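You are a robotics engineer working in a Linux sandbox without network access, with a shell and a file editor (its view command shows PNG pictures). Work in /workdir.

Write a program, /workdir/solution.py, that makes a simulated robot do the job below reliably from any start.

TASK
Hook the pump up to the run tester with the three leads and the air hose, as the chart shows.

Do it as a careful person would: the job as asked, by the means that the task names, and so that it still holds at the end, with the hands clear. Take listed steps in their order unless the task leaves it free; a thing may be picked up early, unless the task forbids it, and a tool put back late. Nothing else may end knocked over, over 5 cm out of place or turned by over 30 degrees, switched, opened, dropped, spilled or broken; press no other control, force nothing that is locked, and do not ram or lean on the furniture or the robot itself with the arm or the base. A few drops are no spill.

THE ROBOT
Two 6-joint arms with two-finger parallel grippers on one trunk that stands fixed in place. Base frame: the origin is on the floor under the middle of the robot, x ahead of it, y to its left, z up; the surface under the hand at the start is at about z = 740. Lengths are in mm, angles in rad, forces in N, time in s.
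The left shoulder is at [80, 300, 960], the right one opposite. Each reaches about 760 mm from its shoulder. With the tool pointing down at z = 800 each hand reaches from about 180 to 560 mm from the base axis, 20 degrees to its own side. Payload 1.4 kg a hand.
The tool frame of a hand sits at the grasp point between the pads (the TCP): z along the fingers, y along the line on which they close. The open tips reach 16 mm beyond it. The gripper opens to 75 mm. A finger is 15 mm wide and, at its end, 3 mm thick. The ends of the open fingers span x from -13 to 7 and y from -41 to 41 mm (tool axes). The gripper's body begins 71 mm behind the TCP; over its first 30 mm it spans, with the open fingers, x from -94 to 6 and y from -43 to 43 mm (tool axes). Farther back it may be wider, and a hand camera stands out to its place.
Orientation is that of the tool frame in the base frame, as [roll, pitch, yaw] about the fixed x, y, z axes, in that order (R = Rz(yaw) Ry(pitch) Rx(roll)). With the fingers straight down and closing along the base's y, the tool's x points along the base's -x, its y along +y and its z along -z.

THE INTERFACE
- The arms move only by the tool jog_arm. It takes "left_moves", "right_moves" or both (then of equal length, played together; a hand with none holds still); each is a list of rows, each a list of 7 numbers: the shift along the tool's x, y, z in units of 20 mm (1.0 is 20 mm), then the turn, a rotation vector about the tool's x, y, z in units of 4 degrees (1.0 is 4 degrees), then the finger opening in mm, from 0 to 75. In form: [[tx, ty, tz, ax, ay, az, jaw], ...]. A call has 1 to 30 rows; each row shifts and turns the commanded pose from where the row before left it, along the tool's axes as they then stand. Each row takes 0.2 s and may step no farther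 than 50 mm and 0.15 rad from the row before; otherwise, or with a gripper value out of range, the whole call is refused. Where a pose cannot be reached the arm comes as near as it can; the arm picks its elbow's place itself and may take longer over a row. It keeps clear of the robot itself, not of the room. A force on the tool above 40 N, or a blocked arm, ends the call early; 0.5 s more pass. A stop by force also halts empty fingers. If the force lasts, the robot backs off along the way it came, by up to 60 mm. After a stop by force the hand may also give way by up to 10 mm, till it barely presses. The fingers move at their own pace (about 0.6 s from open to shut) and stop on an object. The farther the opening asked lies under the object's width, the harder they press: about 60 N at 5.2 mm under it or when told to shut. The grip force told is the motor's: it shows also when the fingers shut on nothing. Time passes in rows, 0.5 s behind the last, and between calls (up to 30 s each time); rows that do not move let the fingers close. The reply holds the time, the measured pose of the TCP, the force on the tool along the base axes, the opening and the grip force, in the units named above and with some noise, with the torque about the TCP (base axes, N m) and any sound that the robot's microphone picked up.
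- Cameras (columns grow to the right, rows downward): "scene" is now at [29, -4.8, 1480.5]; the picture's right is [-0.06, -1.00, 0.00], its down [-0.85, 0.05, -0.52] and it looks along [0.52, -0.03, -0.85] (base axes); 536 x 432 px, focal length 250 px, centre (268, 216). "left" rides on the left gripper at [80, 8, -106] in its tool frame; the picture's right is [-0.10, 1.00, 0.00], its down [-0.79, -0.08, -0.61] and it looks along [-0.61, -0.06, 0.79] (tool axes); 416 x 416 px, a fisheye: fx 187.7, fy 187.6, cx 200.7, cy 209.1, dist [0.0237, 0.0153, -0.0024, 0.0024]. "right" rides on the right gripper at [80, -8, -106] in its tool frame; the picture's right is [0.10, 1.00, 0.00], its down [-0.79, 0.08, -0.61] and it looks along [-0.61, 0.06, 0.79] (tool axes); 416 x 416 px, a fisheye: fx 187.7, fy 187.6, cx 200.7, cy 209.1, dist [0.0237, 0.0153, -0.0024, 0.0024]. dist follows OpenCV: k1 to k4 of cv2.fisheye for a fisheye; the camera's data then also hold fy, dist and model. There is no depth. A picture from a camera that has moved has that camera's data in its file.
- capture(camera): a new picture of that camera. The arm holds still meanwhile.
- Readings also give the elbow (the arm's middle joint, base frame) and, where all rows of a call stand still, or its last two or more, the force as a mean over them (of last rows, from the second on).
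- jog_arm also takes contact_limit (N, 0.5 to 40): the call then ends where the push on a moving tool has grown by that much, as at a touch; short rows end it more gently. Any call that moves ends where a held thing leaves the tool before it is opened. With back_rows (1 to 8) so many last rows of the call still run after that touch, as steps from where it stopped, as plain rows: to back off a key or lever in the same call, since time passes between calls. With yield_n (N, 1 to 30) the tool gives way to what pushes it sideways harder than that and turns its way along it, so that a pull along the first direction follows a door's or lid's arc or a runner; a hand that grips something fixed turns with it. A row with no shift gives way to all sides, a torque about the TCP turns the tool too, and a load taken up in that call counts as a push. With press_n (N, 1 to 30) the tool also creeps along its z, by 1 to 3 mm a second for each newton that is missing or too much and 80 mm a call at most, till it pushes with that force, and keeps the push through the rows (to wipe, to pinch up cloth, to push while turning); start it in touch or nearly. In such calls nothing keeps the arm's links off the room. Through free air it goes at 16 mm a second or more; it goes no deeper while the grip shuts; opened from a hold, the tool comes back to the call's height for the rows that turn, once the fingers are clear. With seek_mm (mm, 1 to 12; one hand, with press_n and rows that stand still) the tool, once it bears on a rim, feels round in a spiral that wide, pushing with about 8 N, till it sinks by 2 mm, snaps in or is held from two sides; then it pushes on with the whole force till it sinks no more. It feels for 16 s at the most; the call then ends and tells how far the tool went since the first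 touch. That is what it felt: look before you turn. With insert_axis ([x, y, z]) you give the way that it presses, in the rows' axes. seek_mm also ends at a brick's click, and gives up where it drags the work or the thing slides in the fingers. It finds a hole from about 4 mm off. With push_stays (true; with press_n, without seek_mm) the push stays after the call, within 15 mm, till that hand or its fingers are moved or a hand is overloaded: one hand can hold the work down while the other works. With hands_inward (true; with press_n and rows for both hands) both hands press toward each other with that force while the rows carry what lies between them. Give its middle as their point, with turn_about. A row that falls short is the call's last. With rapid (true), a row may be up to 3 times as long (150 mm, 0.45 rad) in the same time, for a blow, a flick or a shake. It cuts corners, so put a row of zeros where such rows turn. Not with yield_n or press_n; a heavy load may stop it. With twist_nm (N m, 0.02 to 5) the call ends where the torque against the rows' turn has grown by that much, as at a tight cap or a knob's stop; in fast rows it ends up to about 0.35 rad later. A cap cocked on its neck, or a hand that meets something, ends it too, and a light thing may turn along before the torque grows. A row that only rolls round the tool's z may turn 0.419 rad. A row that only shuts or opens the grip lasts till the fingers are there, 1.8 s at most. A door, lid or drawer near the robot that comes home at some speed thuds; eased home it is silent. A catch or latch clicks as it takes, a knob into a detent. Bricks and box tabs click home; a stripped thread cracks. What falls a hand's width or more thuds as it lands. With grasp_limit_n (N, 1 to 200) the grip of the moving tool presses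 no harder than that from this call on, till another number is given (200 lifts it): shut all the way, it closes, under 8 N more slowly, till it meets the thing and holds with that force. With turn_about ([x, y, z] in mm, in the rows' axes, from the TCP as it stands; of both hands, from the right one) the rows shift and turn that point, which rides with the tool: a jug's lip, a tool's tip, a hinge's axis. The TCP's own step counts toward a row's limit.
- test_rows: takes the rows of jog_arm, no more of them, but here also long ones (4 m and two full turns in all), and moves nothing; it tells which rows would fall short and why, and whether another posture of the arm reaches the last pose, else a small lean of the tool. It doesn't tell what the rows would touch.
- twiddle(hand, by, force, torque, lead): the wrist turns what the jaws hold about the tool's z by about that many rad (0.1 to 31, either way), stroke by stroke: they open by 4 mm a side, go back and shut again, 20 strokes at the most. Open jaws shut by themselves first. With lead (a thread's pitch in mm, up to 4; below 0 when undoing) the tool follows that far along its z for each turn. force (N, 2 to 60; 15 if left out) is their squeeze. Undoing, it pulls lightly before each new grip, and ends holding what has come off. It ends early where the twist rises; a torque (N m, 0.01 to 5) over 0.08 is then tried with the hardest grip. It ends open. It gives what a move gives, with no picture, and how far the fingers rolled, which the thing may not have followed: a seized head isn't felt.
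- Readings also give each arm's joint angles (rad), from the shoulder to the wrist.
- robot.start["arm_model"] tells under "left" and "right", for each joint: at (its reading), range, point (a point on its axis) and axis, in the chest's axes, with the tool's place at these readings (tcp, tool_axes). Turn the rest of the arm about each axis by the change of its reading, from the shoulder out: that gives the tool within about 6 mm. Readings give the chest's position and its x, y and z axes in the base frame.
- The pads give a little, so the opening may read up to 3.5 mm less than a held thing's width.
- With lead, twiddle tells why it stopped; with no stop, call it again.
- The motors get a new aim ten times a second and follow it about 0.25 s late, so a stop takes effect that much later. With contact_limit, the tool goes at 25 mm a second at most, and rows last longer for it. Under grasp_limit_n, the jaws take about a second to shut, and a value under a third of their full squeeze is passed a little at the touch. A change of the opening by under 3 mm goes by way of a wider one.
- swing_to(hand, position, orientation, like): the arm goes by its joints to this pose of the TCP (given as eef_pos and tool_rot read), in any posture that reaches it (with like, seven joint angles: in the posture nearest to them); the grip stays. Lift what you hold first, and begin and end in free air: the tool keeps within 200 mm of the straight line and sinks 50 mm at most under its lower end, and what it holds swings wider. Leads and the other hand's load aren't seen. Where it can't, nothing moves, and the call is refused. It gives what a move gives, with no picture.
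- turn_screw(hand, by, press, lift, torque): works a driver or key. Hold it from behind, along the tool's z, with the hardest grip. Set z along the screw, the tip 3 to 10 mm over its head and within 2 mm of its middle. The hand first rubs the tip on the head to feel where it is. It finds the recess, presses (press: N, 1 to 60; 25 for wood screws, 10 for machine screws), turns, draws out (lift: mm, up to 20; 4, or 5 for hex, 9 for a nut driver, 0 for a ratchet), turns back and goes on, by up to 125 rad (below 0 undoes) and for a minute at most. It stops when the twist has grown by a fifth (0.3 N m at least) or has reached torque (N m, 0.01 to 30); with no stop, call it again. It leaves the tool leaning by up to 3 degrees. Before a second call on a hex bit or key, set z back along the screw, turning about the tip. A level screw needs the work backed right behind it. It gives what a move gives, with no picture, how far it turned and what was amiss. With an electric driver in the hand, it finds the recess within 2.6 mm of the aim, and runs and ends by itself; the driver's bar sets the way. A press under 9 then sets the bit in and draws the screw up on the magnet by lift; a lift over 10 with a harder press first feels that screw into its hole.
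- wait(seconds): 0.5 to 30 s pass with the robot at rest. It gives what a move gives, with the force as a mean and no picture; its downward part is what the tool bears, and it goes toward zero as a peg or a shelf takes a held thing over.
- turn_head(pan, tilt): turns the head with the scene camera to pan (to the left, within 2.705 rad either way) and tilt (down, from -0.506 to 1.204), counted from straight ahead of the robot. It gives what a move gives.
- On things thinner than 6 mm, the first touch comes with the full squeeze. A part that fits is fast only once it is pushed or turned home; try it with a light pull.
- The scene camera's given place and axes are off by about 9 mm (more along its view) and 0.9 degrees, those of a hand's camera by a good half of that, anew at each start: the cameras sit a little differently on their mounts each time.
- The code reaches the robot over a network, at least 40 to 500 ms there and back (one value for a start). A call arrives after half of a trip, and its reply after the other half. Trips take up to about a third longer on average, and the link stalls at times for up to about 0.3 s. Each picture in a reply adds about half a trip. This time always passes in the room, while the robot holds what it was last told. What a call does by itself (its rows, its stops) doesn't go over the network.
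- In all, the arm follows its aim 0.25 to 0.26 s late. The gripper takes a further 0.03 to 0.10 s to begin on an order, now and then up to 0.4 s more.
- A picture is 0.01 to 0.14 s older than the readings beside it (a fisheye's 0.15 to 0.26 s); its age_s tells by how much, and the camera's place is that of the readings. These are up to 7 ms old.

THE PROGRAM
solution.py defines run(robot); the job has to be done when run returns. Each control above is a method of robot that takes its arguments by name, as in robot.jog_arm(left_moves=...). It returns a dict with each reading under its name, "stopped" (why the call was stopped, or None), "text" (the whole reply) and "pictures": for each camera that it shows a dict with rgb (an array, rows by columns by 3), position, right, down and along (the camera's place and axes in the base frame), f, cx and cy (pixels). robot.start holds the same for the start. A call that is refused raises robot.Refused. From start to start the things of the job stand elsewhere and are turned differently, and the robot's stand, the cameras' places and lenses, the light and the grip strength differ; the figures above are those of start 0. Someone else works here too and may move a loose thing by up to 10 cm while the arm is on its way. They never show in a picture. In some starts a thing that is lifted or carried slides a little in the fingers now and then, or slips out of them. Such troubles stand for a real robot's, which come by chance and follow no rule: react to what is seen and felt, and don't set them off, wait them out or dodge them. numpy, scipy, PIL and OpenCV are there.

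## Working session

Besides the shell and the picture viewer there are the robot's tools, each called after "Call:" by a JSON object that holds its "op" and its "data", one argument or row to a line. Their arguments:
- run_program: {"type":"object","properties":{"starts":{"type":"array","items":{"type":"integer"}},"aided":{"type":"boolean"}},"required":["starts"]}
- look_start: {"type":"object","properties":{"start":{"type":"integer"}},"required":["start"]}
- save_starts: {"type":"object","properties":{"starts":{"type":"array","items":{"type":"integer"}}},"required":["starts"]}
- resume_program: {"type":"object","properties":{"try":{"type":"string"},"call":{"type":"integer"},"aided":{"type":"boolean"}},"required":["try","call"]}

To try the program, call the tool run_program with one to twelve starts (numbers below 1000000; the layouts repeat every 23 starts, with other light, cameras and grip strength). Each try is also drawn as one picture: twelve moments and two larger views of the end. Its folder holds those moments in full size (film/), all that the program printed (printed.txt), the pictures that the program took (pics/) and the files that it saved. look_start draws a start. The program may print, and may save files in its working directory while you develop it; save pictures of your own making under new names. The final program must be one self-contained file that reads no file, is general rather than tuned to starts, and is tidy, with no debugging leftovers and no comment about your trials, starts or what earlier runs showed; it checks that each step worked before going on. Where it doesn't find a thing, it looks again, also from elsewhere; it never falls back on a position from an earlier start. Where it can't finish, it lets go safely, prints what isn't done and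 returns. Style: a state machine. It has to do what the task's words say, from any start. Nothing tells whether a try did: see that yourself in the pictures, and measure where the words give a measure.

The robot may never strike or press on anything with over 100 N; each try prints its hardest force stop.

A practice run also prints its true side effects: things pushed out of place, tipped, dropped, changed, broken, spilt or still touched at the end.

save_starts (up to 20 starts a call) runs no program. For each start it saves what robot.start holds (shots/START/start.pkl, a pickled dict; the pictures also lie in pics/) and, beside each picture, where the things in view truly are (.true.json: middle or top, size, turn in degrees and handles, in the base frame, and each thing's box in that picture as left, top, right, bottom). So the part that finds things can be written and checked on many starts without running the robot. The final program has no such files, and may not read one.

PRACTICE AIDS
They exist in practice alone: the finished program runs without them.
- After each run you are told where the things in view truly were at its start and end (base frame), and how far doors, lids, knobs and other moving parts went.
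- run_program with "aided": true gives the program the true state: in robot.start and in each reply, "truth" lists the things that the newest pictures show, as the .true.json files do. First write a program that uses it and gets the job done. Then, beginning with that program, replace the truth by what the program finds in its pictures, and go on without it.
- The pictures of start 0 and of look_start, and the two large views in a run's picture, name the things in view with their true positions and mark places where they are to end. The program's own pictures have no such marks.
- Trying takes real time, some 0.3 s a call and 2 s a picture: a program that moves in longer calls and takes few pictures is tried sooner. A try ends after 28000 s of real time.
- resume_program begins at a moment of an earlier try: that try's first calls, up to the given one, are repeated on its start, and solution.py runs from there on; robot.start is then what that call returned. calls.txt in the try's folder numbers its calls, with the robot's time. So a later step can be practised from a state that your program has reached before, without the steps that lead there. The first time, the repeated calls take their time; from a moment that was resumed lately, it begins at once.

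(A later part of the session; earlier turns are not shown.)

```bash
cd /workdir && md5sum solution.py dev/solution_v8.py dev/solution_v6.py && wc -l src/*.py && cat dev/final.sh dev/mk.sh && cat src/f_plan.py
```

```text
8abb427c6b8c894510d733e70d3c17b4  solution.py
8abb427c6b8c894510d733e70d3c17b4  dev/solution_v8.py
69ef12b59207f78b2328c15583d1d829  dev/solution_v6.py
   16 src/a_head.py
  180 src/b_geom.py
   83 src/c_panel.py
  234 src/d_plugs.py
  299 src/e_arm.py
  183 src/f_plan.py
  521 src/g_job.py
   72 src/y_faces.py
    4 src/z_run.py
 1592 total
#!/bin/bash
cd /workdir; python3 dev/build.py; cat src/*.py > solution.py; python3 -m py_compile solution.py && md5sum solution.py && wc solution.py
#!/bin/bash
cd /workdir; python3 dev/build.py
cat > solution.py <<F
import sys; sys.path.insert(0,'/workdir/dev')
import trace_job
def run(robot): trace_job.main(robot,${1:-2500})
F
echo "# $(md5sum dev/core.py)" >> solution.py


# ----------------------------------------------------------------- planning

LEAN = 49  # the hand's body then clears the panel, and its camera the table
TETHER = 350  # farther than this from its other end, a plug draws its cable taut
RUN_UP = shift(-110, 0, 28)
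ROBOT = np.eye(4), [(-150, 156, -430, 430, 795, 890), (-20, 130, 235, 365, 870, 1010), (-20, 130, -365, -235, 870, 1010)]
PLACES = np.array([shift(x, y, TABLE) for x in range(282, 480, 28) for y in range(-420, 480, 35)])
HEADINGS = np.array([turn(z=angle) for angle in range(-90, 91, 30)])
SPOTS = (PLACES[:, None] @ HEADINGS[1:-1]).reshape(-1, 4, 4)


@dataclass
class Plan:
    """A grasp and what follows it: 'plug' it into the panel, 'move' it to the target, or 'pull' its cable there."""
    kind: str
    cost: float
    arm: Arm
    handle: np.ndarray
    width: float
    grasp: np.ndarray
    opening: float
    panel: Panel = None
    target: np.ndarray = None


def cheapest(plans):
    return min((plan for plan in plans if np.isfinite(plan.cost)), key=lambda plan: plan.cost, default=None)


def grasp_for(width, opening, lean, roll=0, flip=0):
    """The tool in a lying plug's frame: fingertips on the table, beside the middle of its body."""
    axes = turn(z=flip) @ hand(lean, roll)
    up = (turn(z=flip) @ turn(x=roll))[:3, 2]
    low = carry(axes, np.vstack(fingers(opening)))[:, 2].min()
    return shift(*([-12 - 16 * axes[0, 2], 0, 0] - up * (width / 2 + low) / up[2])) @ axes


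def span_of(grasp, width):
    """From where to where along a lying handle the fingers are low enough to pinch a cable that crosses it."""
    edges = carry(grasp, EDGES)
    low = edges[edges[:, 2] < 15 - width / 2, 0]
    return low.min(), low.max()


def strain(arm, poses, opening, solids, margin=5, heights=(0, 45)):
    """The cost of going down to each pose: high near joint stops and solids, infinite beyond."""
    cost = np.zeros(len(poses))
    for height in heights:
        able = np.flatnonzero(np.isfinite(cost))
        if len(able):
            angles, room = arm.solve(shift(z=height) @ poses[able])
            gaps = np.full(len(able), -1.0)
            gaps[room > 0.05] = arm.clearance(angles[room > 0.05], opening, solids)
            cost[able] += np.where(gaps < margin, np.inf,
                                   60 * np.maximum(0, 0.25 - room) + 2.5 * np.maximum(0, 14 - gaps))
    return cost


def roll_for(arm, socket, grasp, solids, neighbours):
    """How far a hand must roll about a socket's axis to reach across to it; None if it cannot work there."""
    for roll, others in ((0, []), (-30 * arm.side, neighbours)):
        pose = socket @ turn(x=roll) @ grasp
        if arm.solve([shift(20, 0, 20) @ pose])[1][0] > 0.35 and strain(arm, pose[None], 20, solids + others)[0] < np.inf:
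            return roll
    return None


class Planner:
    """Chooses how to take up a plug, and where to lay one that cannot go to its socket as it lies."""

    def __init__(self, arms, leads, solids):
        grasp = grasp_for(13, 24, LEAN)
        self.arms, self.failures = arms, []
        self.reach, self.roll, self.ease = {}, {}, {}
        for arm in arms:
            for lead, panel in product(leads, leads[0].labels):
                socket, job = lead.socket(panel), (arm, lead, panel)
                neighbours = [(other.socket(panel), [(-70, 0, -8, 8, -8, 8)]) for other in leads if other is not lead]
                self.roll[job] = roll = roll_for(arm, socket, grasp, solids, neighbours)
                self.reach[job] = np.inf if roll is None else 0.03 * abs(socket[1, 3] - 300 * arm.side) + 0.2 * abs(roll)
            poses = shift(z=6.5) @ PLACES[:, None] @ HEADINGS @ grasp
            costs = strain(arm, poses.reshape(-1, 4, 4), 24, solids, 25).reshape(len(PLACES), -1)
            swung = np.minimum(costs, 35)
            self.ease[arm] = (costs[:, 1:-1] + swung[:, :-2] + swung[:, 2:]).ravel()
        self.scene = self.solids = None

    def penalty(self, handle, kind=None):
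        """A cost for each grasp, of one kind or of any, that was made here and put no plug home."""
        return 45 * sum(kind in (failed, None) and distance(handle, place) < 40 for failed, place in self.failures)

    def tension(self, lead, targets, overhang=0):
        """For each target, the cost of drawing taut a lead that is plugged in at its other end."""
        return sum(1.5 * np.maximum(0, apart(targets, lead.socket(panel)) + overhang - TETHER) for panel in lead.plugged)

    def spots(self, lead, plug):
        """For each spot, how poor a place it is to lay this plug.  A thick cable coils up on a long way round."""
        detour = np.maximum(0, np.max([apart(SPOTS, lead.socket(panel)) for panel in lead.wanting], 0) - 250)
        outline = carry(SPOTS, [[x, 0, 0] for x in (8, -12, -30)])
        others, anything = (self.scene.at(self.scene.space(but), outline).min(1) for but in (lead, None))
        ease = np.min([self.ease[arm] + self.reach[arm, lead, panel] for arm in self.arms for panel in lead.wanting], 0)
        return (2 * np.maximum(0, 36 - others) + 0.5 * np.maximum(0, 36 - anything) + np.where(others < 8, np.inf, 0)
                + 0.04 * apart(SPOTS, plug) + self.tension(lead, SPOTS) + lead.thickness ** 2 / 150 * detour
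                + np.where(np.isfinite(ease), ease, 150 + 0.2 * np.abs(SPOTS[:, 1, 3])))

    def choose(self, lead, plug, arms, ground):
        """The cheapest plan for a plug with any of these arms, or None."""
        plans = []
        for least, options in ((-10, self.plugging), (25, self.moving), (85, self.pulling)):
            if all(plan.cost > least for plan in plans):
                plans += options(lead, plug, arms, ground, least)
        return cheapest(plans)

    def plugging(self, lead, plug, arms, ground, base):
        width = 2 * lead.radius
        for arm, play in product(arms, (7, 11, 15)):
            panel = min(lead.wanting, key=lambda panel: self.reach[arm, lead, panel])
            grasp = grasp_for(width, width + play, LEAN)
            cost = (base + self.reach[arm, lead, panel] + strain(arm, (plug @ grasp)[None], width + play, self.solids)[0]
                    + 260 * ground.crowding(plug, width, width + play, span_of(grasp, width))
                    + 0.7 * (15 - play) + self.penalty(plug, 'plug'))
            yield Plan('plug', cost, arm, plug, width, grasp, width + play, panel)

    def moving(self, lead, plug, arms, ground, base):
        width = 2 * lead.radius
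        targets = shift(z=lead.radius) @ SPOTS
        costs = (base + self.spots(lead, plug) + 100 * (apart(SPOTS, plug) < 20) + self.penalty(plug, 'move')
                 + 0.05 * np.abs(rotvec(inv(plug) @ targets)[:, 2]))
        for arm in arms:
            ways = [(cost + 0.7 * (14 - play), grasp, width + play) for play in (8, 14)
                    for cost, grasp in self.grasps(arm, plug, width, width + play, (0, 18, -18), ground)]
            for cost, grasp, opening in sorted(ways, key=lambda way: way[0])[:8]:
                total, target = self.landing(arm, grasp, targets, costs, RUN_UP)
                yield Plan('move', cost + total, arm, plug, width, grasp, opening, target=target)

    def pulling(self, lead, plug, arms, ground, base):
        """Plans that pinch the cable behind a plug and draw the plug out by it.

        A thick cable may stand off the table, most of all near its socket, and is then misplaced by a slanting view.
        """
        width, opening, trail, handles = lead.thickness, 4 * lead.thickness + 4, ground.trail(lead, plug), []
        for handle in ground.strands(lead):
            middle = handle @ shift(-12)
            if apart(middle, plug) > 52 and all(apart(middle, lead.socket(panel)) > 21 * width for panel in lead.plugged):
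                stray = np.clip(apart(trail, middle).min() - 6, 0, 12)
                _, aside, above = (inv(middle) @ ground.view.pose)[:3, 3]
                cost = (base + 0.1 * apart(middle, plug) + 9 * stray + width ** 2 * abs(aside) / above
                        + self.penalty(handle, 'pull'))
                handles.append((cost + 100 * ground.crowding(handle, width, opening, (-20, -4)), cost, handle))
        space = self.scene.space(lead)
        for _, cost, handle in sorted(handles, key=lambda entry: entry[0])[:12]:
            length, gaps = apart(handle, plug), apart(PLACES, plug) + 1
            trailing = PLACES[:, :3, 3] + (plug - PLACES)[:, :3, 3] * (length / gaps)[:, None]
            room = self.scene.at(space, np.stack([trailing, PLACES[:, :3, 3]], 1))
            targets = np.tile(handle, (len(PLACES), 1, 1))
            targets[:, :2, 3] = PLACES[:, :2, 3]
            costs = (cost + 0.5 * np.abs(gaps - length - 110) + np.maximum(0, [55, 20] - room).sum(1)
                     + 0.5 * np.maximum(0, np.abs(trailing[:, 0] - 375) - 60) + self.tension(lead, targets, length))
            for arm in arms:
                for taking, grasp in self.grasps(arm, handle, width, opening, (0,), ground)[:1]:
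                    total, target = self.landing(arm, grasp, targets, costs)
                    yield Plan('pull', taking + total, arm, handle, width, grasp, opening, target=target)

    def grasps(self, arm, handle, width, opening, rolls, ground):
        """The ways for an arm to take a handle, as (cost, grasp), the best first."""
        ways = list(product((0, 25, -20, LEAN), rolls, (0, 180)))
        grasps = np.array([grasp_for(width, opening, *way) for way in ways])
        costs = strain(arm, handle @ grasps, opening, self.solids)
        costs += [2 * abs(roll) + abs(lean) / 20 + 190 * ground.crowding(handle, width, opening, span_of(grasp, width))
                  for (lean, roll, _), grasp in zip(ways, grasps)]
        return [(costs[way], grasps[way]) for way in np.argsort(costs) if np.isfinite(costs[way])]

    def landing(self, arm, grasp, targets, costs, approach=None):
        """The best of the targets for what an arm holds, as (cost, target)."""
        near = np.linalg.norm(targets[:, :2, 3] - arm.chain.point[0, :2], axis=1) < 620
        best = np.argsort(np.where(near, costs, np.inf))[:20 if approach is None else 90]
        costs, targets = costs[best], targets[best]
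        costs += strain(arm, targets @ grasp, 22, self.solids, 15)
        if approach is not None:
            costs += strain(arm, targets @ approach @ grasp, 22, self.solids, 20, (0,))
            costs += 0.5 * np.maximum(0, 270 - (targets @ approach)[:, 0, 3])
        return costs.min(), targets[costs.argmin()]
```

```bash
cd /workdir && cat src/g_job.py
```

```text
# ------------------------------------------------------------------ the job

class Job:
    """The state machine.  Each state is a method that returns the next one."""
    TABLE_AREA = (130, -700), (720, 700)
    # Try by try: across and up from the socket's middle, and how much more the plug is taken to dip in the fingers.
    AIMS = (0, 1, 0), (0, 2.5, 0), (0, 1, 6), (0, 0, -6), (0, 1, 12), (1.5, 2, 0), (-1.5, 2, 0)
    APRON = 70  # a plug that lies nearer to a panel may get shut in by those in the sockets above it
    MOST_SETBACKS = 40
    MOST_ROUNDS = 140

    def __init__(self, robot):
        self.robot = robot
        self.panels = make_panels()
        self.arms = [Arm(robot, name) for name in ('left', 'right')]
        self.leads = make_leads(*self.panels)
        self.glances = [(0, 0), (0.2, -0.1), (-0.2, -0.1), (0, -0.25), (0, -0.05)]
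        self.scene_fix = np.eye(4)
        self.scene = self.planner = self.aim = self.plan = self.socket = self.hold = None
        self.lead = self.leads[0]
        self.rounds = self.misses = 0
        self.proud, self.reseated = [], []

    def run(self):
        ways_out = {self.draw_back: self.find_panels, self.find_panels: self.find_panels,
                    self.calibrate: self.find_panels, self.give_up: None,
                    self.enter: self.withdraw, self.push: self.withdraw,
                    self.bring: self.set_aside, self.measure: self.set_aside, self.withdraw: self.set_aside,
                    self.lift: self.put_down, self.lay_down: self.put_down, self.set_aside: self.put_down,
                    self.get_clear: self.survey}
        state = self.draw_back
        while state:
            try:
                state = state()
            except (Setback, self.robot.Refused) as trouble:
                print(f'{state.__name__}: {trouble}')
                self.lead.setbacks += 1
                state = ways_out.get(state, self.get_clear)

    # what the states share

    def solids(self):
        plugs = [(lead.socket(panel), [(-lead.jut, 0, -8, 8, -8, 8)]) for lead in self.leads for panel in lead.plugged]
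        return [ROBOT, *((panel.pose, panel.solids) for panel in self.panels if panel.pose is not None), *plugs]

    def park(self, *arms):
        for arm in arms or self.arms:
            if distance(arm.pose, arm.parking) > 40:
                arm.travel(arm.parking, self.solids(), 30, 45)

    def park_other(self, arm):
        self.park(self.arms[arm is self.arms[0]])

    def look_over(self):
        view = View(self.robot.capture(camera='scene')['pictures']['scene'])
        view.pose = self.scene_fix @ view.pose
        return view

    def go_to_any(self, arm, poses, costs, margin):
        """Go to the cheapest of these poses that the arm reaches in the clear; tells whether it got there."""
        poses = np.array(poses)
        angles, room = arm.solve(poses)
        able = np.flatnonzero((room > 0.08) & (lowest(poses, arm.jaw) > 30))
        able = able[arm.clearance(angles[able], arm.jaw, self.solids()) > margin]
        if not len(able):
            return False
        costs = np.array(costs, float) + 6 * np.abs(angles - arm.angles).max(1)
        try:
            arm.travel(poses[able[costs[able].argmin()]], self.solids(), margin)
        except Setback as trouble:
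            print(f'{arm.name} hand: {trouble}')
            return False
        return True

    def move_to_first(self, arm, goals, margin, step=15):
        """Go straight to the first of these poses that the arm reaches in the clear, if there is one."""
        able = np.isfinite(strain(arm, np.array(goals), arm.opening, self.solids(), margin, (0,)))
        if able.any():
            arm.move(goals[able.argmax()], step)

    def face_panel(self, arm, panel, yaw, lean, roll, slope, margin=25, nearest=160):
        """Bring the camera as near to a panel as the hand allows, from one direction."""
        ranges = range(nearest, nearest + 180, 15)
        axes = turn(z=yaw) @ hand(lean, roll)
        eyes = [panel.pose @ shift(*panel.middle) @ turn(z=yaw) @ turn(y=slope) @ shift(-back) for back in ranges]
        return self.go_to_any(arm, [shift(*eye[:3, 3] - carry(axes, EYE)) @ axes for eye in eyes], ranges, margin)

    def sight_panel(self, arm, panel, search):
        """Measure a panel with the hand's camera and refit the calibration."""
        view, guess = arm.look(), panel.pose
        if search:
            about = shift(*panel.middle)
            guess = panel.search(view, [guess @ about @ shift(x) @ turn(x=roll) @ inv(about)
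                                        for x in range(-30, 31, 15) for roll in (-5, 0, 5)], 60, 45)[1]
        found, match = panel.align(view, guess, (2, 1, 0.5))
        if match > 0.85:
            arm.sightings.append((panel, arm.angles, inv(view.pose) @ found))
            refit(self.arms, self.panels)

    def sight_fingers(self, arm):
        """Find the camera's seat from how the fingertips show against bare mat."""
        places = [(x, arm.side * y) for x in range(260, 420, 30) for y in range(0, 460, 30)]
        space = self.scene.space()
        for _ in range(4):
            patches = np.array([[(x + 25, y + aside) for aside in (-50, 0, 50)] for x, y in places], float)
            costs = -np.minimum(self.scene.at(space, patches).min(1), 70)
            arm.jaw = 70.0
            self.go_to_any(arm, [shift(*place, TABLE + 65) @ hand() for place in places], costs, 45)
            arm.tips = []
            for opening in (70, 45, 22):
                arm.grip(opening)
                arm.sight_tips()
            refit(self.arms, self.panels)
            if (np.linalg.norm(arm.tip_errors(), axis=1) < 1.1).sum() >= 5:
                return
            places = [place for place in places if np.linalg.norm(place - arm.pose[:2, 3]) > 50]

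    def look_down(self, arm, place, heights=(180, 215, 260), facing=None):
        """The table about a place as the hand's camera sees it from above, or None if it cannot."""
        self.park_other(arm)
        ways = np.array(list(product(range(-150, 181, 30), (0, -15, 15, 30), heights, (0, 13, 24))), float)
        yaws, leans, heights, slants = ways.T
        backs = heights * np.tan(np.radians(leans + slants))
        poses = np.array([shift(*place, TABLE) @ turn(z=yaw) @ shift(*[-back, 0, height] - carry(hand(lean), EYE))
                          @ hand(lean) for yaw, lean, back, height in zip(yaws, leans, backs, heights)])
        around = [[*place, TABLE + 7]] + 14 * np.array([[1, 0, 0], [-1, 0, 0], [0, 1, 0], [0, -1, 0]])
        hidden = shaded(carry(poses, [EYE]), around, self.solids()[1:]).mean(1)
        costs = 0.15 * heights + 50 * np.abs(backs) / heights + 0.1 * np.abs(leans) + 200 * hidden
        if facing is not None:
            costs += 6 * (1 - np.cos(np.radians(yaws - facing)))
        if not self.go_to_any(arm, poses, costs, 18):
            return None
        ground = Ground(arm.look(), np.subtract(place, 300), np.add(place, 300), self.leads, self.solids()[1:])
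        arm.balance = ground.balance
        return ground

    def look_closely(self, arm, plug):
        """The arm that got a view of a plug, the given one if it can, and that view."""
        for arm in sorted(self.arms, key=lambda other: other is not arm):
            ground = self.look_down(arm, (plug @ shift(-12))[:2, 3], facing=heading(plug))
            if ground:
                return arm, ground
        self.lead.phantoms.append(plug)
        raise Setback(f'no view of the {self.lead.name}')

    def aim_at(self, plugs, ground):
        """Settle the plug to look at closely, and the arm that looks.

        One that lies against a panel goes first.  Else the farther one is favoured, which keeps the cable uncrossed.
        """
        plugs = sorted((plug for plug in plugs if self.gap(plug) < self.APRON), key=self.gap)[:1] or plugs
        plans = [self.planner.choose(self.lead, plug, self.arms, ground) for plug in plugs]
        ahead = np.array(plugs)[:, 0, 3]
        best = np.argmin([plan.cost if plan else np.inf for plan in plans] + np.minimum(2 * (ahead.max() - ahead), 60))
        self.aim = plans[best].arm if plans[best] else self.arms[int(plugs[best][1, 3] < 0)], plugs[best]

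    def gap(self, plug):
        """The distance of a plug's middle from the pump or the tester."""
        return min(np.linalg.norm(np.clip(local, box[:, 0], box[:, 1]) - local) for panel in self.panels
                   for local in [(inv(panel.pose) @ plug @ shift(-12))[:3, 3]]
                   for box in np.reshape(panel.solids, (-1, 3, 2)))

    def delay(self, lead, plugs):
        """Leads that are begun, stiff or near the panels go first; those hemmed in or troublesome go later."""
        hemmed = sum(self.scene.crowding(plug, 2 * lead.radius, 2 * lead.radius + 11, (-30, -6)) for plug in plugs)
        gap = min((self.gap(plug) for plug in plugs), default=400)
        return (gap - 450 * (gap < self.APRON) + 100 * hemmed + 60 * lead.setbacks - 60 * lead.thickness
                - 400 * len(lead.plugged) - 100 * (lead is self.lead and self.rounds > 1))

    def mouth(self):
        """The frame of the plan's socket, rolled as the hand comes to it."""
        return self.lead.socket(self.plan.panel) @ turn(x=self.planner.roll[self.plan.arm, self.lead, self.plan.panel])

    def held(self):
        """The pose of the plug in the fingers."""
        return self.plan.arm.pose @ inv(self.hold)

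    def bear(self, shoulder, force=0):
        """Aim the held plug at a place in the socket's frame and push it inward; tells of an early stop.

        A hard push slants downward, along the fingers, which spares the soft wrist.
        """
        pose = self.socket @ shift(*shoulder)
        push = pose[:3, :3] @ [force, 0, min(0, 10 - force)]
        return self.plan.arm.press(pose @ self.hold, push, carry(pose, [PIN / 2, 0, 0]))

    def shoulder(self):
        """Where the held plug's shoulder is in the socket's frame."""
        return (inv(self.socket) @ self.held())[:3, 3]

    # the states

    def draw_back(self):
        for arm in self.arms:
            arm.move(shift(-90, 0, max(0, 930 - arm.pose[2, 3])) @ arm.pose @ turn(y=-10), 35)
        return self.find_panels

    def find_panels(self):
        """Find the pump and the tester with the scene camera; each time anew, the head looks another way."""
        if not self.glances:
            return self.give_up
        glance = self.glances.pop(0)
        self.park()
        if any(glance):
            pan, tilt = np.add(self.robot.start['head pan, tilt'], glance).tolist()
            self.robot.turn_head(pan=pan, tilt=tilt)
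        view = self.look_over()
        found = [panel.search(view, [shift(x, 0, TABLE + panel.height) for x in range(340, 720, 5)], 600, 0)
                 for panel in self.panels]
        if min(score for score, _ in found) < 0.6:
            raise Setback('the pump and the tester are not both in sight')
        for panel, (_, pose) in zip(self.panels, found):
            panel.pose = pose
        for arm in self.arms:
            arm.sightings.clear()
        self.scene = Ground(view, *self.TABLE_AREA, self.leads, self.solids()[1:])
        return self.calibrate

    def calibrate(self):
        """Each hand looks at its fingertips, at its own panel from many sides, and at the other one."""
        first_seen = np.mean([panel.pose[:2, 3] for panel in self.panels], 0)
        for arm, (own, other) in zip(self.arms, (self.panels, self.panels[::-1])):
            self.sight_fingers(arm)
            arm.jaw = 75.0
            for direction in ((0, 47, 0, 25), (30, 50, 20, 22), (-25, 42, 20, 32), (-30, 50, -20, 22),
                              (25, 42, -20, 32), (0, 66, 0, 10), (0, 30, 0, 42)):
                unsure = len(arm.sightings) < 2
                if self.face_panel(arm, own, *direction, 50 if unsure else 25):
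                    self.sight_panel(arm, own, unsure)
            if len(arm.sightings) < 3:
                raise Setback(f'the {arm.name} hand does not see its panel')
            for yaw in (-10, -35):
                if self.face_panel(arm, other, yaw * arm.side, 47, 0, 25, 50):
                    self.sight_panel(arm, other, True)
            self.park(arm)
        self.scene_fix = shift(*np.mean([panel.pose[:2, 3] for panel in self.panels], 0) - first_seen)
        self.planner = Planner(self.arms, self.leads, self.solids())
        return self.survey

    def survey(self):
        """Look over the table and settle which plug to take next."""
        self.plan = None
        self.rounds += 1
        if self.rounds > self.MOST_ROUNDS:
            return self.give_up
        self.park()
        if any('pop' in arm.sounds for arm in self.arms) or not any(lead.wanting for lead in self.leads):
            return self.verify
        hopeful = [lead for lead in self.leads if lead.wanting and lead.setbacks < self.MOST_SETBACKS]
        if not hopeful:
            return self.give_up
        refit(self.arms, self.panels)
        self.planner.solids = self.solids()
        self.planner.scene = self.scene = Ground(self.look_over(), *self.TABLE_AREA, self.leads, self.solids()[1:])
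        plugs = {lead: self.scene.loose_plugs(lead) for lead in hopeful}
        self.lead = min(hopeful, key=lambda lead: self.delay(lead, plugs[lead]))
        if not plugs[self.lead]:
            return self.search
        self.aim_at(plugs[self.lead], self.scene)
        return self.inspect

    def search(self):
        """Look for the lead's plugs with the hands' cameras, from several places."""
        for arm in self.arms:
            for x, y in ((380, 40), (430, 280), (400, 500)):
                ground = self.look_down(arm, (x, y * arm.side), (240, 280, 320))
                plugs = ground and ground.loose_plugs(self.lead)
                if plugs:
                    self.aim_at(plugs, ground)
                    return self.inspect
        return self.fish

    def fish(self):
        """With no plug to be seen, draw the lead out by its cable where a plug may be hidden."""
        lead = self.lead
        strands = sorted(self.scene.strands(lead), key=lambda pose: np.hypot(pose[0, 3] - 390, pose[1, 3] / 3))
        ends = [*lead.phantoms, *strands[-1:]]
        if not ends:
            raise Setback(f'the {lead.name} is not in sight')
        end = ends[self.rounds % len(ends)]
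        arm, ground = self.look_closely(self.arms[int(end[1, 3] < 0)], end)
        self.plan = cheapest(self.planner.pulling(lead, end, [arm], ground, 0))
        if not self.plan:
            raise Setback(f'no way to grasp the {lead.name}')
        return self.pick

    def inspect(self):
        """Measure the plug from close by and plan the grasp anew."""
        lead, (arm, plug), asked = self.lead, self.aim, []
        for _ in range(4):
            asked.append(arm)
            arm, ground = self.look_closely(arm, plug)
            found = [(distance(pose @ shift(-12), plug @ shift(-12)), score, pose) for score, pose in ground.plugs(lead)]
            found = [(strayed, score, pose) for strayed, score, pose in found if score > (0.6 if strayed > 30 else 0.5)]
            if not found:
                break
            strayed, _, plug = min(found, key=lambda fit: fit[0] - 500 * fit[1] + self.planner.penalty(fit[2]) / 2)
            if strayed > 40:
                asked.clear()
                continue
            plan = self.planner.choose(lead, plug, self.arms, ground)
            if not plan:
                lead.phantoms += [self.aim[1], plug]
                raise Setback(f'no way to grasp the {lead.name}')
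            own = plan if plan.arm is arm else self.planner.choose(lead, plug, [arm], ground)
            self.plan = own if own and own.cost < plan.cost + 15 else plan
            if self.plan.arm in (arm, *asked):
                return self.pick
            arm = plan.arm
        lead.phantoms += [self.aim[1], plug]
        raise Setback(f'no plug of the {lead.name} lies here')

    def pick(self):
        """Set the fingertips on the table beside the handle and shut them."""
        plan, arm = self.plan, self.plan.arm
        self.planner.failures.append((plan.kind, plan.handle))
        goal = plan.handle @ plan.grasp
        self.park_other(arm)
        arm.jaw = plan.opening
        arm.travel(shift(z=45) @ goal, self.solids())
        arm.settle(shift(z=17) @ goal, np.array([0, 0, -15]), (1.6, 1.6, 4), 3)
        if arm.touch_down(goal) > 7:
            raise Setback('the fingers came down on something')
        arm.press(arm.pose, [0, 0, -4], carry(arm.pose, [0, 0, 16]))
        touch, height = arm.angles, (arm.pose - goal)[2, 3]
        arm.grip(0)
        if not plan.width - 4.5 < arm.opening < plan.width + 0.3:
            raise Setback(f'the fingers shut to {arm.opening} mm')
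        if -10 < height < 5:
            arm.touches.append(touch)
        if plan.kind == 'plug':
            tool = inv(plan.handle) @ arm.pose
            grasp = grasp_for(plan.width, 0, np.degrees(np.arctan2(tool[0, 2], -tool[2, 2])))
            plan.grasp = shift(tool[0, 3] - grasp[0, 3]) @ grasp
        self.lead.phantoms.clear()
        return self.lift

    def lift(self):
        """Lift what is held; a plug goes backward first, so that its pin hooks no cable.

        A loose lead is drawn away from the panels before it is turned round, lest its cable be laid over them.
        """
        plan, arm = self.plan, self.plan.arm
        if plan.kind != 'pull':
            self.move_to_first(arm, [shift(*-25 * plan.handle[:3, 0]) @ shift(z=8) @ arm.pose], 8, 8)
        arm.move(shift(z=25 if plan.kind == 'pull' else 45) @ arm.pose)
        if plan.kind == 'move' and not self.lead.plugged and plan.handle[:3, 0] @ plan.target[:3, 0] < 0.3:
            backs = np.linspace(max(0, 200 - self.gap(plan.handle)), 0, 5)
            self.move_to_first(arm, [shift(-back, 0, 20) @ arm.pose for back in backs], 15)
        return self.bring if plan.kind == 'plug' else self.lay_down

    def lay_down(self):
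        """Carry what is held to the target; a plug comes in pin first, so that its cable trails."""
        plan, arm = self.plan, self.plan.arm
        goal = plan.target @ plan.grasp
        if plan.kind == 'pull':
            arm.travel(shift(z=25) @ goal, self.solids(), step=18, height=25)
        else:
            arm.travel(plan.target @ RUN_UP @ plan.grasp, self.solids(), step=22)
        arm.move(shift(z=10) @ goal)
        arm.touch_down(goal)
        return self.get_clear

    def bring(self):
        plan = self.plan
        self.socket, self.hold, self.misses = self.mouth(), plan.grasp, 0
        plan.arm.travel(self.socket @ shift(-PIN - 35, 0, 35) @ self.hold, self.solids(), step=22)
        return self.measure

    def measure(self):
        """Hold the plug before its socket, and measure both in one picture.

        A plug that sits high in the fingers lay with its tail on a cable, and droops.
        """
        lead, plan, arm, panel = self.lead, self.plan, self.plan.arm, self.plan.panel
        self.hold = plan.grasp
        arm.approach(self.socket @ shift(-PIN - 12) @ self.hold, 12 * self.socket[:3, 0])
        view = arm.look()
        seat = seat_of(view, arm.balance, lead, self.held())
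        if seat is None:
            raise Setback('the plug does not show between the fingers')
        droop = np.clip(4.5 * seat + 3 * lead.radius - 17, 0, 19)
        self.hold = inv(shift(z=seat) @ dip(min(droop + self.AIMS[self.misses][2], 19))) @ plan.grasp
        if strain(arm, (self.socket @ self.hold)[None], 13, self.solids()[:3], 2, (0,))[0] == np.inf:
            raise Setback('the plug sits too far askew')
        guesses = panel.pose, panel.search(view, [panel.pose], 24, 12)[1]
        found, match = max((panel.align(view, guess, (2, 1, 0.5), 30) for guess in guesses), key=lambda fit: fit[1])
        place = carry(found, [0, -panel.sockets[lead.labels[panel]], 0])
        error = place + arm.stretch * (place - view.pose[:3, 3]) - lead.socket(panel)[:3, 3]
        if match < 0.4 or np.linalg.norm(error) > 30:
            raise Setback(f'{lead.labels[panel]} does not show where it was')
        if match > 0.7:
            self.socket = shift(*error) @ self.mouth()
        return self.enter

    def enter(self):
        """Slide the pin into the socket's mouth, and feel whether it is held there."""
        arm, aim = self.plan.arm, self.AIMS[self.misses][:2]
        arm.sounds = [sound for sound in arm.sounds if sound == 'pop']
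        arm.settle(self.socket @ shift(-PIN - 9, *aim) @ self.hold, 12 * self.socket[:3, 0], (3, 0.8, 1.3), 3)
        goal = (-3, *aim)
        for force in (0, 5, 9):
            self.bear(goal, force)
            depth, across, up = self.shoulder()
            if not arm.latched and (abs(across) > 5 or not -7 < up < 7):
                return self.withdraw
            goal = depth + 2, across, up
        return self.push if arm.latched or depth > -9 else self.withdraw

    def push(self):
        """Push harder and harder, till the plug snaps home, and ease off; hardest only with the pin well in."""
        arm, (_, across, up) = self.plan.arm, self.shoulder()
        snapped = self.plan.panel in self.lead.plugged
        for force in (8, 15) if snapped else (12, 15, 18, 22):
            depth, _, height = self.shoulder()
            astray = height < up - 4 or (force > 15 and depth < -2.3)
            if arm.latched or astray or self.bear((depth + 2, across, up), force):
                break
        self.bear((self.shoulder()[0] - 5, across / 2, up / 2))
        if snapped or arm.latched:
            return self.release
        if self.shoulder()[0] > 1.5:  # the plug has slid back in the fingers and has to be taken up afresh
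            self.misses = len(self.AIMS) - 1
        return self.withdraw

    def withdraw(self):
        """Back out along the socket's axis, for another try if one is left."""
        arm = self.plan.arm
        self.lead.plugged.discard(self.plan.panel)
        arm.follow(arm.straight(shift(*-(PIN + 12 + self.shoulder()[0]) * self.socket[:3, 0]) @ arm.pose, 6))
        self.misses += 1
        if self.misses == len(self.AIMS):
            self.planner.reach[arm, self.lead, self.plan.panel] += 25
            raise Setback('the plug does not go home')
        return self.measure

    def release(self):
        self.lead.plugged.add(self.plan.panel)
        self.planner.failures = [entry for entry in self.planner.failures if entry[1] is not self.plan.handle]
        self.plan.arm.grip(self.plan.width + 6)
        self.plan.arm.move(shift(*self.socket[:3, :3] @ [-14, 0, 50]) @ self.plan.arm.pose)
        return self.survey

    def set_aside(self):
        """Choose a good spot for a plug that has to be taken up afresh."""
        plan = self.plan
        if plan.arm.opening < 2:
            return self.get_clear
        costs = self.planner.spots(self.lead, self.held())
        cost, plan.target = self.planner.landing(plan.arm, plan.grasp, shift(z=plan.width / 2) @ SPOTS, costs, RUN_UP)
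        return self.lay_down if np.isfinite(cost) else self.put_down

    def put_down(self):
        """Lower what is held where it is, or a little farther from the panels."""
        arm = self.plan.arm
        if arm.opening > 0.8:
            down = shift(z=-lowest(arm.pose, 0)) @ arm.pose
            goals = np.array([shift(-back, 0, 0) @ down for back in range(0, 130, 20)])
            goal = goals[np.isfinite(strain(arm, goals, 22, self.solids(), 8)).argmax()]
            arm.move(shift((goal - down)[0, 3]) @ arm.pose)
            arm.move(shift(z=15) @ goal)
            arm.touch_down(goal)
        return self.get_clear

    def get_clear(self):
        """Let go and lift the hands."""
        for arm in self.arms:
            if distance(arm.pose, arm.parking) > 40:
                if arm.jaw == 0:
                    arm.grip(max(arm.opening + 16, 22))
                arm.rise(50)
        return self.survey

    def verify(self):
        """See that each plug still sits in its socket, and as deep as its neighbours."""
        self.proud = []
        for arm, panel in zip(self.arms, self.panels):
            arm.jaw, arm.sounds = 75.0, []
            if self.face_panel(arm, panel, 0, 20, 0, 48, nearest=250):
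                view = arm.look()
                gaps = {lead: gap_of(view, arm.balance, lead, lead.socket(panel))
                        for lead in self.leads if panel in lead.plugged}
                for lead, gap in gaps.items():
                    if gap is None:
                        print(f'verify: the {lead.name} has come out of {lead.labels[panel]}')
                        lead.plugged.remove(panel)
                    elif gap > np.percentile([other for other in gaps.values() if other is not None], 25) + 1.7:
                        self.proud.append((lead, panel))
            self.park(arm)
        self.proud = [plug for plug in self.proud if plug not in self.reseated]
        if any(lead.wanting for lead in self.leads):
            return self.survey
        if self.proud:
            return self.reseat
        print('All eight plugs are home.')
        return None

    def reseat(self):
        """Take hold of a plug that a tug on its cable has drawn out a little, to press it home again."""
        self.reseated.append(self.proud[0])
        self.lead, panel = self.proud[0]
        arm = min(self.arms, key=lambda arm: self.planner.reach[arm, self.lead, panel])
        width = 2 * self.lead.radius
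        self.plan = Plan('plug', 0, arm, self.lead.socket(panel), width, grasp_for(width, 0, LEAN), width + 9, panel)
        self.socket, self.hold, self.misses = self.mouth(), self.plan.grasp, 0
        arm.jaw = self.plan.opening
        arm.travel(self.socket @ shift(-21, 0, 55) @ self.hold, self.solids())
        arm.settle(self.socket @ shift(-7, 0, 20) @ self.hold, -15 * self.socket[:3, 2], (2.5, 1.5, 4), 3)
        arm.move(self.socket @ shift(-7) @ self.hold, 5)
        arm.grip(0)
        if arm.opening < width - 4.5:
            raise Setback('the plug is not between the fingers')
        return self.push

    def give_up(self):
        for lead in self.leads:
            for panel in lead.wanting:
                print(f'Not done: the {lead.name} is not in {lead.labels[panel]}.')
        self.park()
```

```bash
cd /workdir && cat src/a_head.py src/e_arm.py src/z_run.py
```

```text
"""Hook a pump up to a run tester with three leads and an air hose.

Poses are 4 x 4 matrices in the base frame (mm).  A plug's frame lies at its
shoulder, a socket's at its mouth; both have x along the way in and z up.
"""
import base64
import re
from dataclasses import dataclass, field
from itertools import product

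import cv2
import numpy as np
from scipy.optimize import least_squares
from scipy.spatial.transform import Rotation

TABLE = 740.0


# --------------------------------------------------------------------- arms

class Setback(Exception):
    """A step did not work; the job may go on another way."""


FINGER = np.array([[7, 0, 16], [7, 3, 16], [-8, 0, 16], [-8, 3, 16], [6, 8, -5], [5, 25, -55], [5, 26, -70],
                   [5, 0, -70], [-70, 0, -48], [-88, 0, -66], [-88, 20, -66]], float)
EDGES = np.linspace(FINGER[[0, 2]], FINGER[[7, 8]], 50).reshape(-1, 3)
BODY = corners((-94, 6, -46, 46, -105, -67))
EYE = np.array([80.0, 0, -106])
CAMERA = corners((66, 92, -24, 24, -122, -104))
WRIST = corners((-50, 45, -42, 42, -205, -115))
HULL = np.vstack([filled(part) for part in (BODY, CAMERA, WRIST)])
FINGER_HULL = np.vstack([FINGER[:4], filled(FINGER)])
STIFFNESS = 1000 * np.array([80, 80, 80, 10, 10, 10])  # N mm per rad, joint by joint
SLACK = np.array([16, 20, 10, 22, 16, 12]) / 1000  # rad; a joint that turns back stands still for less than this
TUG = 10  # N; a cable that holds back harder would loosen plugs or drag the pump
BACKLASH = 0.0023  # rad either way between motor and link, in the one joint that gravity does not load


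def fingers(opening):
    return [(FINGER + [0, opening / 2, 0]) * [1, side, 1] for side in (1, -1)]


def lowest(poses, opening):
    """The height of the hand's lowest point over the table."""
    return carry(poses, np.vstack([*fingers(opening), HULL]))[..., 2].min(-1) - TABLE


class Arm:
    """One arm with its camera.  All its poses are true ones, by its calibration."""

    def __init__(self, robot, name):
        self.robot, self.name = robot, name
        self.side = 1 if name == 'left' else -1
        self.chain = Chain(robot.start['arm_model'][name], np.array(robot.start['chest position']))
        self.sightings, self.tips, self.touches = [], [], []
        self.balance = np.ones(3, np.float32)
        self.load = np.zeros(6)
        self.sounds = []
        self.swivel = robot.start[name + '_joint angles'][0]
        self.note(robot.start)
        self.mount = inv(self.chain.forward(self.angles)) @ View(robot.start['pictures'][name]).pose
        self.adjust(np.zeros(13))
        self.jaw = min(75.0, self.opening)
        self.parking = shift(200, 540 * self.side, 1000) @ turn(z=55 * self.side) @ hand(20)

    def adjust(self, fit):
        """Take on a calibration: joint offsets, the camera's seat, and the error of its ranges in per cent."""
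        self.fit, self.bias, self.stretch = fit, np.radians(fit[:6]), fit[12] / 100
        self.camera = self.mount @ shift(*fit[6:9]) @ turn(*fit[9:12])

    def note(self, reply):
        reading = shift(*reply[self.name + '_eef_pos'])
        reading[:3, :3] = Rotation.from_euler('xyz', reply[self.name + '_tool_rot']).as_matrix()
        motors = np.array(reply[self.name + '_joint angles'])[Chain.JOINTS]
        self.swivel = np.clip(self.swivel, motors[0] - BACKLASH, motors[0] + BACKLASH)
        self.lag = np.r_[motors[0] - self.swivel, np.zeros(5)]
        self.angles = self.chain.solve(reading[None], motors)[0][0] - self.lag
        self.opening = reply[self.name + '_opening']
        for heard in re.findall('heard:.*', reply.get('text', '')):
            self.sounds += re.findall('snap|click|pop', heard)

    def true(self, angles):
        """The joints' true angles at these readings."""
        return angles + self.bias + self.chain.sag(angles)

    @property
    def pose(self):
        return self.chain.forward(self.true(self.angles))

    @property
    def latched(self):
        return bool(self.sounds) and self.sounds[-1] != 'pop'

    def solve(self, poses):
        """Joint readings for true poses, and their room to the stops (below 0: out of reach)."""
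        angles, reached = self.chain.solve(np.asarray(poses))
        angles -= self.bias + self.chain.sag(angles - self.bias)
        return angles, np.where(reached, self.chain.room(angles), -1)

    def jog(self, rows, **options):
        reply = self.robot.jog_arm(**{self.name + '_moves': rows}, **options)
        self.note(reply)
        return reply['stopped']

    def still(self, count):
        return [[0.0] * 6 + [self.jaw]] * count

    def follow(self, postures, **options):
        """Go through these postures; tells why the arm stopped early, if it did."""
        stopped = None
        while len(postures) and not stopped:
            start, self.load = self.angles + self.load, np.zeros(6)
            postures = np.vstack([self.sweep([start, postures[0]], 46, 8), *postures[1:]])
            poses, postures = self.chain.forward(np.vstack([start, postures[:29]])), postures[29:]
            steps = inv(poses[:-1]) @ poses[1:]
            rows = np.column_stack([steps[:, :3, 3] / 20, rotvec(steps) / 4, np.full(len(steps), self.jaw)]).tolist()
            stopped = self.jog(rows + self.still(0 if options else 1), **options)
        return stopped

    def haul(self, postures):
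        """Follow the postures slowly, as long as the cable follows; a single stop may be the joints' friction."""
        stopped, place = self.follow(postures, contact_limit=TUG), None
        while stopped and 'as was asked' in stopped:
            if place is not None and distance(place, self.pose) < 20:
                return 'the cable is caught'
            place = self.pose
            postures = postures[np.abs(postures - self.angles).sum(1).argmin():]
            stopped = self.follow(postures, contact_limit=TUG)
        return stopped

    def go(self, postures):
        stopped = self.follow(postures) if self.jaw else self.haul(postures)
        if stopped:
            raise Setback(stopped)

    def straight(self, goal, step, load=0.0):
        """Aims on the straight way to a pose, the last one beyond it by a load."""
        postures, room = self.solve(line(self.pose, goal, step, np.abs(load - self.load).max() / 0.025))
        if room.min() < -0.02:
            raise Setback('the arm does not reach')
        return postures + np.linspace(self.load, load + np.zeros(6), len(postures) + 1)[1:]

    def move(self, goal, step=15):
        self.go(self.straight(goal, step))

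    def press(self, goal, force, point):
        """Aim at a pose and, by the give of the joints, beyond it, so as to bear on a point with a force."""
        _, pivots, axes = self.chain.links(self.true(self.angles))
        aims = self.straight(goal, 3, np.cross(axes[0], point - pivots[0]) @ force / STIFFNESS)
        stopped = self.follow(aims)
        if not stopped:
            self.load = aims[-1] - self.angles
        return stopped

    def rise(self, height):
        """Lift the hand straight up, or up and back as far as the arm reaches."""
        goals = np.array([shift(-back, 0, height * part) @ self.pose for part in (1, 0.5) for back in (0, 25)])
        self.move(goals[(self.solve(goals)[1] > 0).argmax()])

    def approach(self, goal, way):
        """Come to a pose along a way, each joint with its slack taken up, so that the hand can go straight on."""
        (before, there), room = self.solve([shift(*-way) @ goal, goal])
        if room.min() < -0.02:
            raise Setback('the arm does not reach')
        before += np.where(there > before - 0.001, -SLACK, SLACK)
        self.swivel = before[0]
        stopped = self.follow([*self.sweep([self.angles, before], 15), before, *self.sweep([before, there], 4), there])
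        if stopped:
            raise Setback(stopped)

    def settle(self, goal, way, tolerances, tries):
        """Approach a pose again and again, till the hand is within the tolerances along x, y and z."""
        for _ in range(tries):
            self.approach(goal, way)
            rest = (goal - self.pose)[:3, 3]
            if rest @ way > 11 * np.linalg.norm(way):
                raise Setback('something holds the hand back')
            if (np.abs(rest) < tolerances).all():
                break

    def touch_down(self, goal):
        """Sink toward a pose that should put the fingertips on the table; tells how far above it they touch."""
        for _ in range(2):
            self.follow(self.straight(shift(z=-16) @ goal, 4), contact_limit=7)
            if self.pose[2, 3] < goal[2, 3] + 4:
                break
        return self.pose[2, 3] - goal[2, 3]

    def grip(self, opening):
        aim, self.jaw = self.angles + self.load, float(opening)
        self.jog(self.still(2))
        self.load = aim - self.angles

    def clearance(self, angles, opening, solids):
        """For each posture the least distance of hand, wrist and forearm from the solids."""
        if not len(angles):
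            return np.zeros(0)
        poses, joints, axes = self.chain.links(self.true(angles))
        blade = FINGER_HULL + [0, opening / 2, 0]
        points = carry(poses, np.vstack([HULL, blade, blade * [1, -1, 1]]))
        forearm = np.linspace(joints[:, 2], joints[:, 3], 6, axis=1)
        motor = np.linspace(joints[:, 4], joints[:, 4] + 40 * self.side * axes[:, 4], 3, axis=1)
        radii = np.repeat([0, 52, 38], [part.shape[1] for part in (points, forearm, motor)])
        points = np.concatenate([points, forearm, motor], 1)
        least = np.full(len(poses), np.inf)
        for frame, boxes in solids:
            local = carry(inv(frame), points).astype(np.float32)
            for box in np.reshape(boxes, (-1, 3, 2)).astype(np.float32):
                gaps = np.maximum(box[:, 0] - local, local - box[:, 1])
                outside = np.linalg.norm(np.maximum(gaps, 0), axis=2) + np.minimum(gaps.max(2), 0)
                least = np.minimum(least, (outside - radii).min(1))
        return least

    def sweep(self, postures, step, degrees=6):
        """Postures on the way through the given ones, near enough for a row each."""
        way = []
        for start, end in zip(postures, postures[1:]):
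            poses = self.chain.forward(np.linspace(start, end, 11))
            moves = inv(poses[:-1]) @ poses[1:]
            longest = max(np.linalg.norm(moves[:, :3, 3], axis=1).max() / step,
                          np.linalg.norm(rotvec(moves), axis=1).max() / degrees)
            way.extend(np.linspace(start, end, int(10 * longest) + 2)[1:])
        return np.array(way)

    def travel(self, goal, solids, margin=20, step=36, height=100):
        """Go to a pose through free air, over the cables, by the first of several ways that is clear."""
        ends = np.array([self.pose, goal])
        ends[:, 2, 3] += np.maximum(0, height - lowest(ends, self.jaw))
        home = shift(300, 250 * self.side, 960) @ hand(15)
        raised = [shift(-back, 0, up) @ ends for back, up in ((0, 0), (45, 0), (0, 60), (60, 60), (110, 130), (0, 190))]
        for way in (*raised, *([first, home, last] for first, last in raised), []):
            postures, room = self.solve([*way, goal])
            if room[-1] < 0:
                break
            angles = self.sweep([self.angles, *postures[room >= 0]], step)
            check = np.vstack([self.angles, angles])
            gaps = self.clearance(check, self.jaw, solids)
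            heights = lowest(self.chain.forward(self.true(check)), self.jaw)
            if (gaps.min() >= min(margin, gaps[0] - 1, gaps[-1] - 1)
                    and heights.min() >= min(40, heights[0] - 8, heights[-1] - 8)):
                self.go(angles)
                if distance(self.pose, goal) > 15:
                    self.move(goal)
                if distance(self.pose, goal) > 25:
                    raise Setback('the arm fell short')
                return
        raise Setback('no free way')

    def look(self):
        view = View(self.robot.capture(camera=self.name)['pictures'][self.name])
        self.angles = self.chain.solve((view.pose @ inv(self.mount))[None], self.angles)[0][0] - self.lag
        view.pose = self.pose @ self.camera
        for part in (*fingers(self.opening), BODY, WRIST):
            blot(view.free, view.image_of(carry(inv(self.camera), filled(part))))
        view.free[np.hypot(*(np.indices(view.free.shape).T - view.centre[::-1]).T) > 208] = 0
        view.free = cv2.erode(view.free, np.ones((7, 7)))
        return view

    def sight_tips(self):
        """Note where the fingertips show against the mat."""
        view = self.look()
        colour = blur(view.rgb - view.rgb.mean(2, keepdims=True), 0.6)
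        along, across = np.meshgrid(np.arange(-26, 26, 0.25), np.arange(-22, 22, 0.25), indexing='ij')
        for side in (1, -1):
            tip = np.array([6.5, side * (self.opening / 2 + 1.5), 16])
            end, shaft = view.image_of(carry(inv(self.camera), [tip, tip + [0, 2 * side, -12]]))
            ahead = (end - shaft) / np.linalg.norm(end - shaft)
            aside = np.array([-ahead[1], ahead[0]])
            pixels = end + along[..., None] * ahead + across[..., None] * aside
            patch = np.linalg.norm(cv2.remap(colour, pixels.astype(np.float32), None, cv2.INTER_CUBIC), axis=2)
            level = (np.median(patch[along > 0]) + np.percentile(patch[along < -18], 10)) / 2
            labels = cv2.connectedComponents((patch < level).astype(np.uint8))[1]
            if labels[0].any():
                finger = labels == np.bincount(labels[0][labels[0] > 0]).argmax()
                reach = along[finger].max()
                middle = across[finger & (along > reach - 4)].mean()
                self.tips.append((view, tip, end + reach * ahead + middle * aside))

    def tip_errors(self):
        if not self.tips:
            return np.zeros((0, 2))
        views, tips, pixels = zip(*self.tips)
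        return views[0].image_of(carry(inv(self.camera), tips)) - pixels

    def misfit(self):
        """How far the calibration is from all that was seen and felt, in units of the expected error."""
        parts = [self.fit / [0.7, 0.7, 0.7, 2.5, 2.5, 3, 4, 4, 6, 0.35, 0.35, 0.35, 1.5], self.tip_errors() / 0.5]
        if self.sightings:
            panels, angles, seen = map(np.array, zip(*self.sightings))
            middles = np.array([[panel.middle] for panel in panels])
            seen[:, :3, 3] += self.stretch * carry(seen, middles)[:, 0]
            eyes = self.chain.forward(self.true(angles)) @ self.camera
            offsets = inv([panel.pose for panel in panels]) @ eyes @ seen
            parts += [(carry(offsets, middles) - middles) / 0.8, rotvec(offsets) / 0.7]
        if self.touches:
            parts.append(lowest(self.chain.forward(self.true(np.array(self.touches))), 22) / 0.8)
        return np.concatenate([part.ravel() for part in parts])


def refit(arms, panels):
    """Fit the calibration of the arms and the places of the panels together."""
    before = [panel.pose for panel in panels]

    def errors(values):
        moves = values[26:].reshape(2, 4)
        for arm, fit in zip(arms, values[:26].reshape(2, 13)):
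            arm.adjust(fit.copy())
        for panel, pose, move in zip(panels, before, moves):
            panel.pose = pose @ shift(*move[:3]) @ turn(z=move[3])
        standing = [(panel.pose[2, 3] - TABLE - panel.height, heading(panel.pose) / 0.5) for panel in panels]
        return np.concatenate([moves[:, :2].ravel() / 100, *standing, *(arm.misfit() for arm in arms)])

    start = np.concatenate([*(arm.fit for arm in arms), np.zeros(8)])
    errors(least_squares(errors, start, loss='soft_l1', f_scale=1.5, ftol=1e-4).x)


def run(robot):
    Job(robot).run()
```

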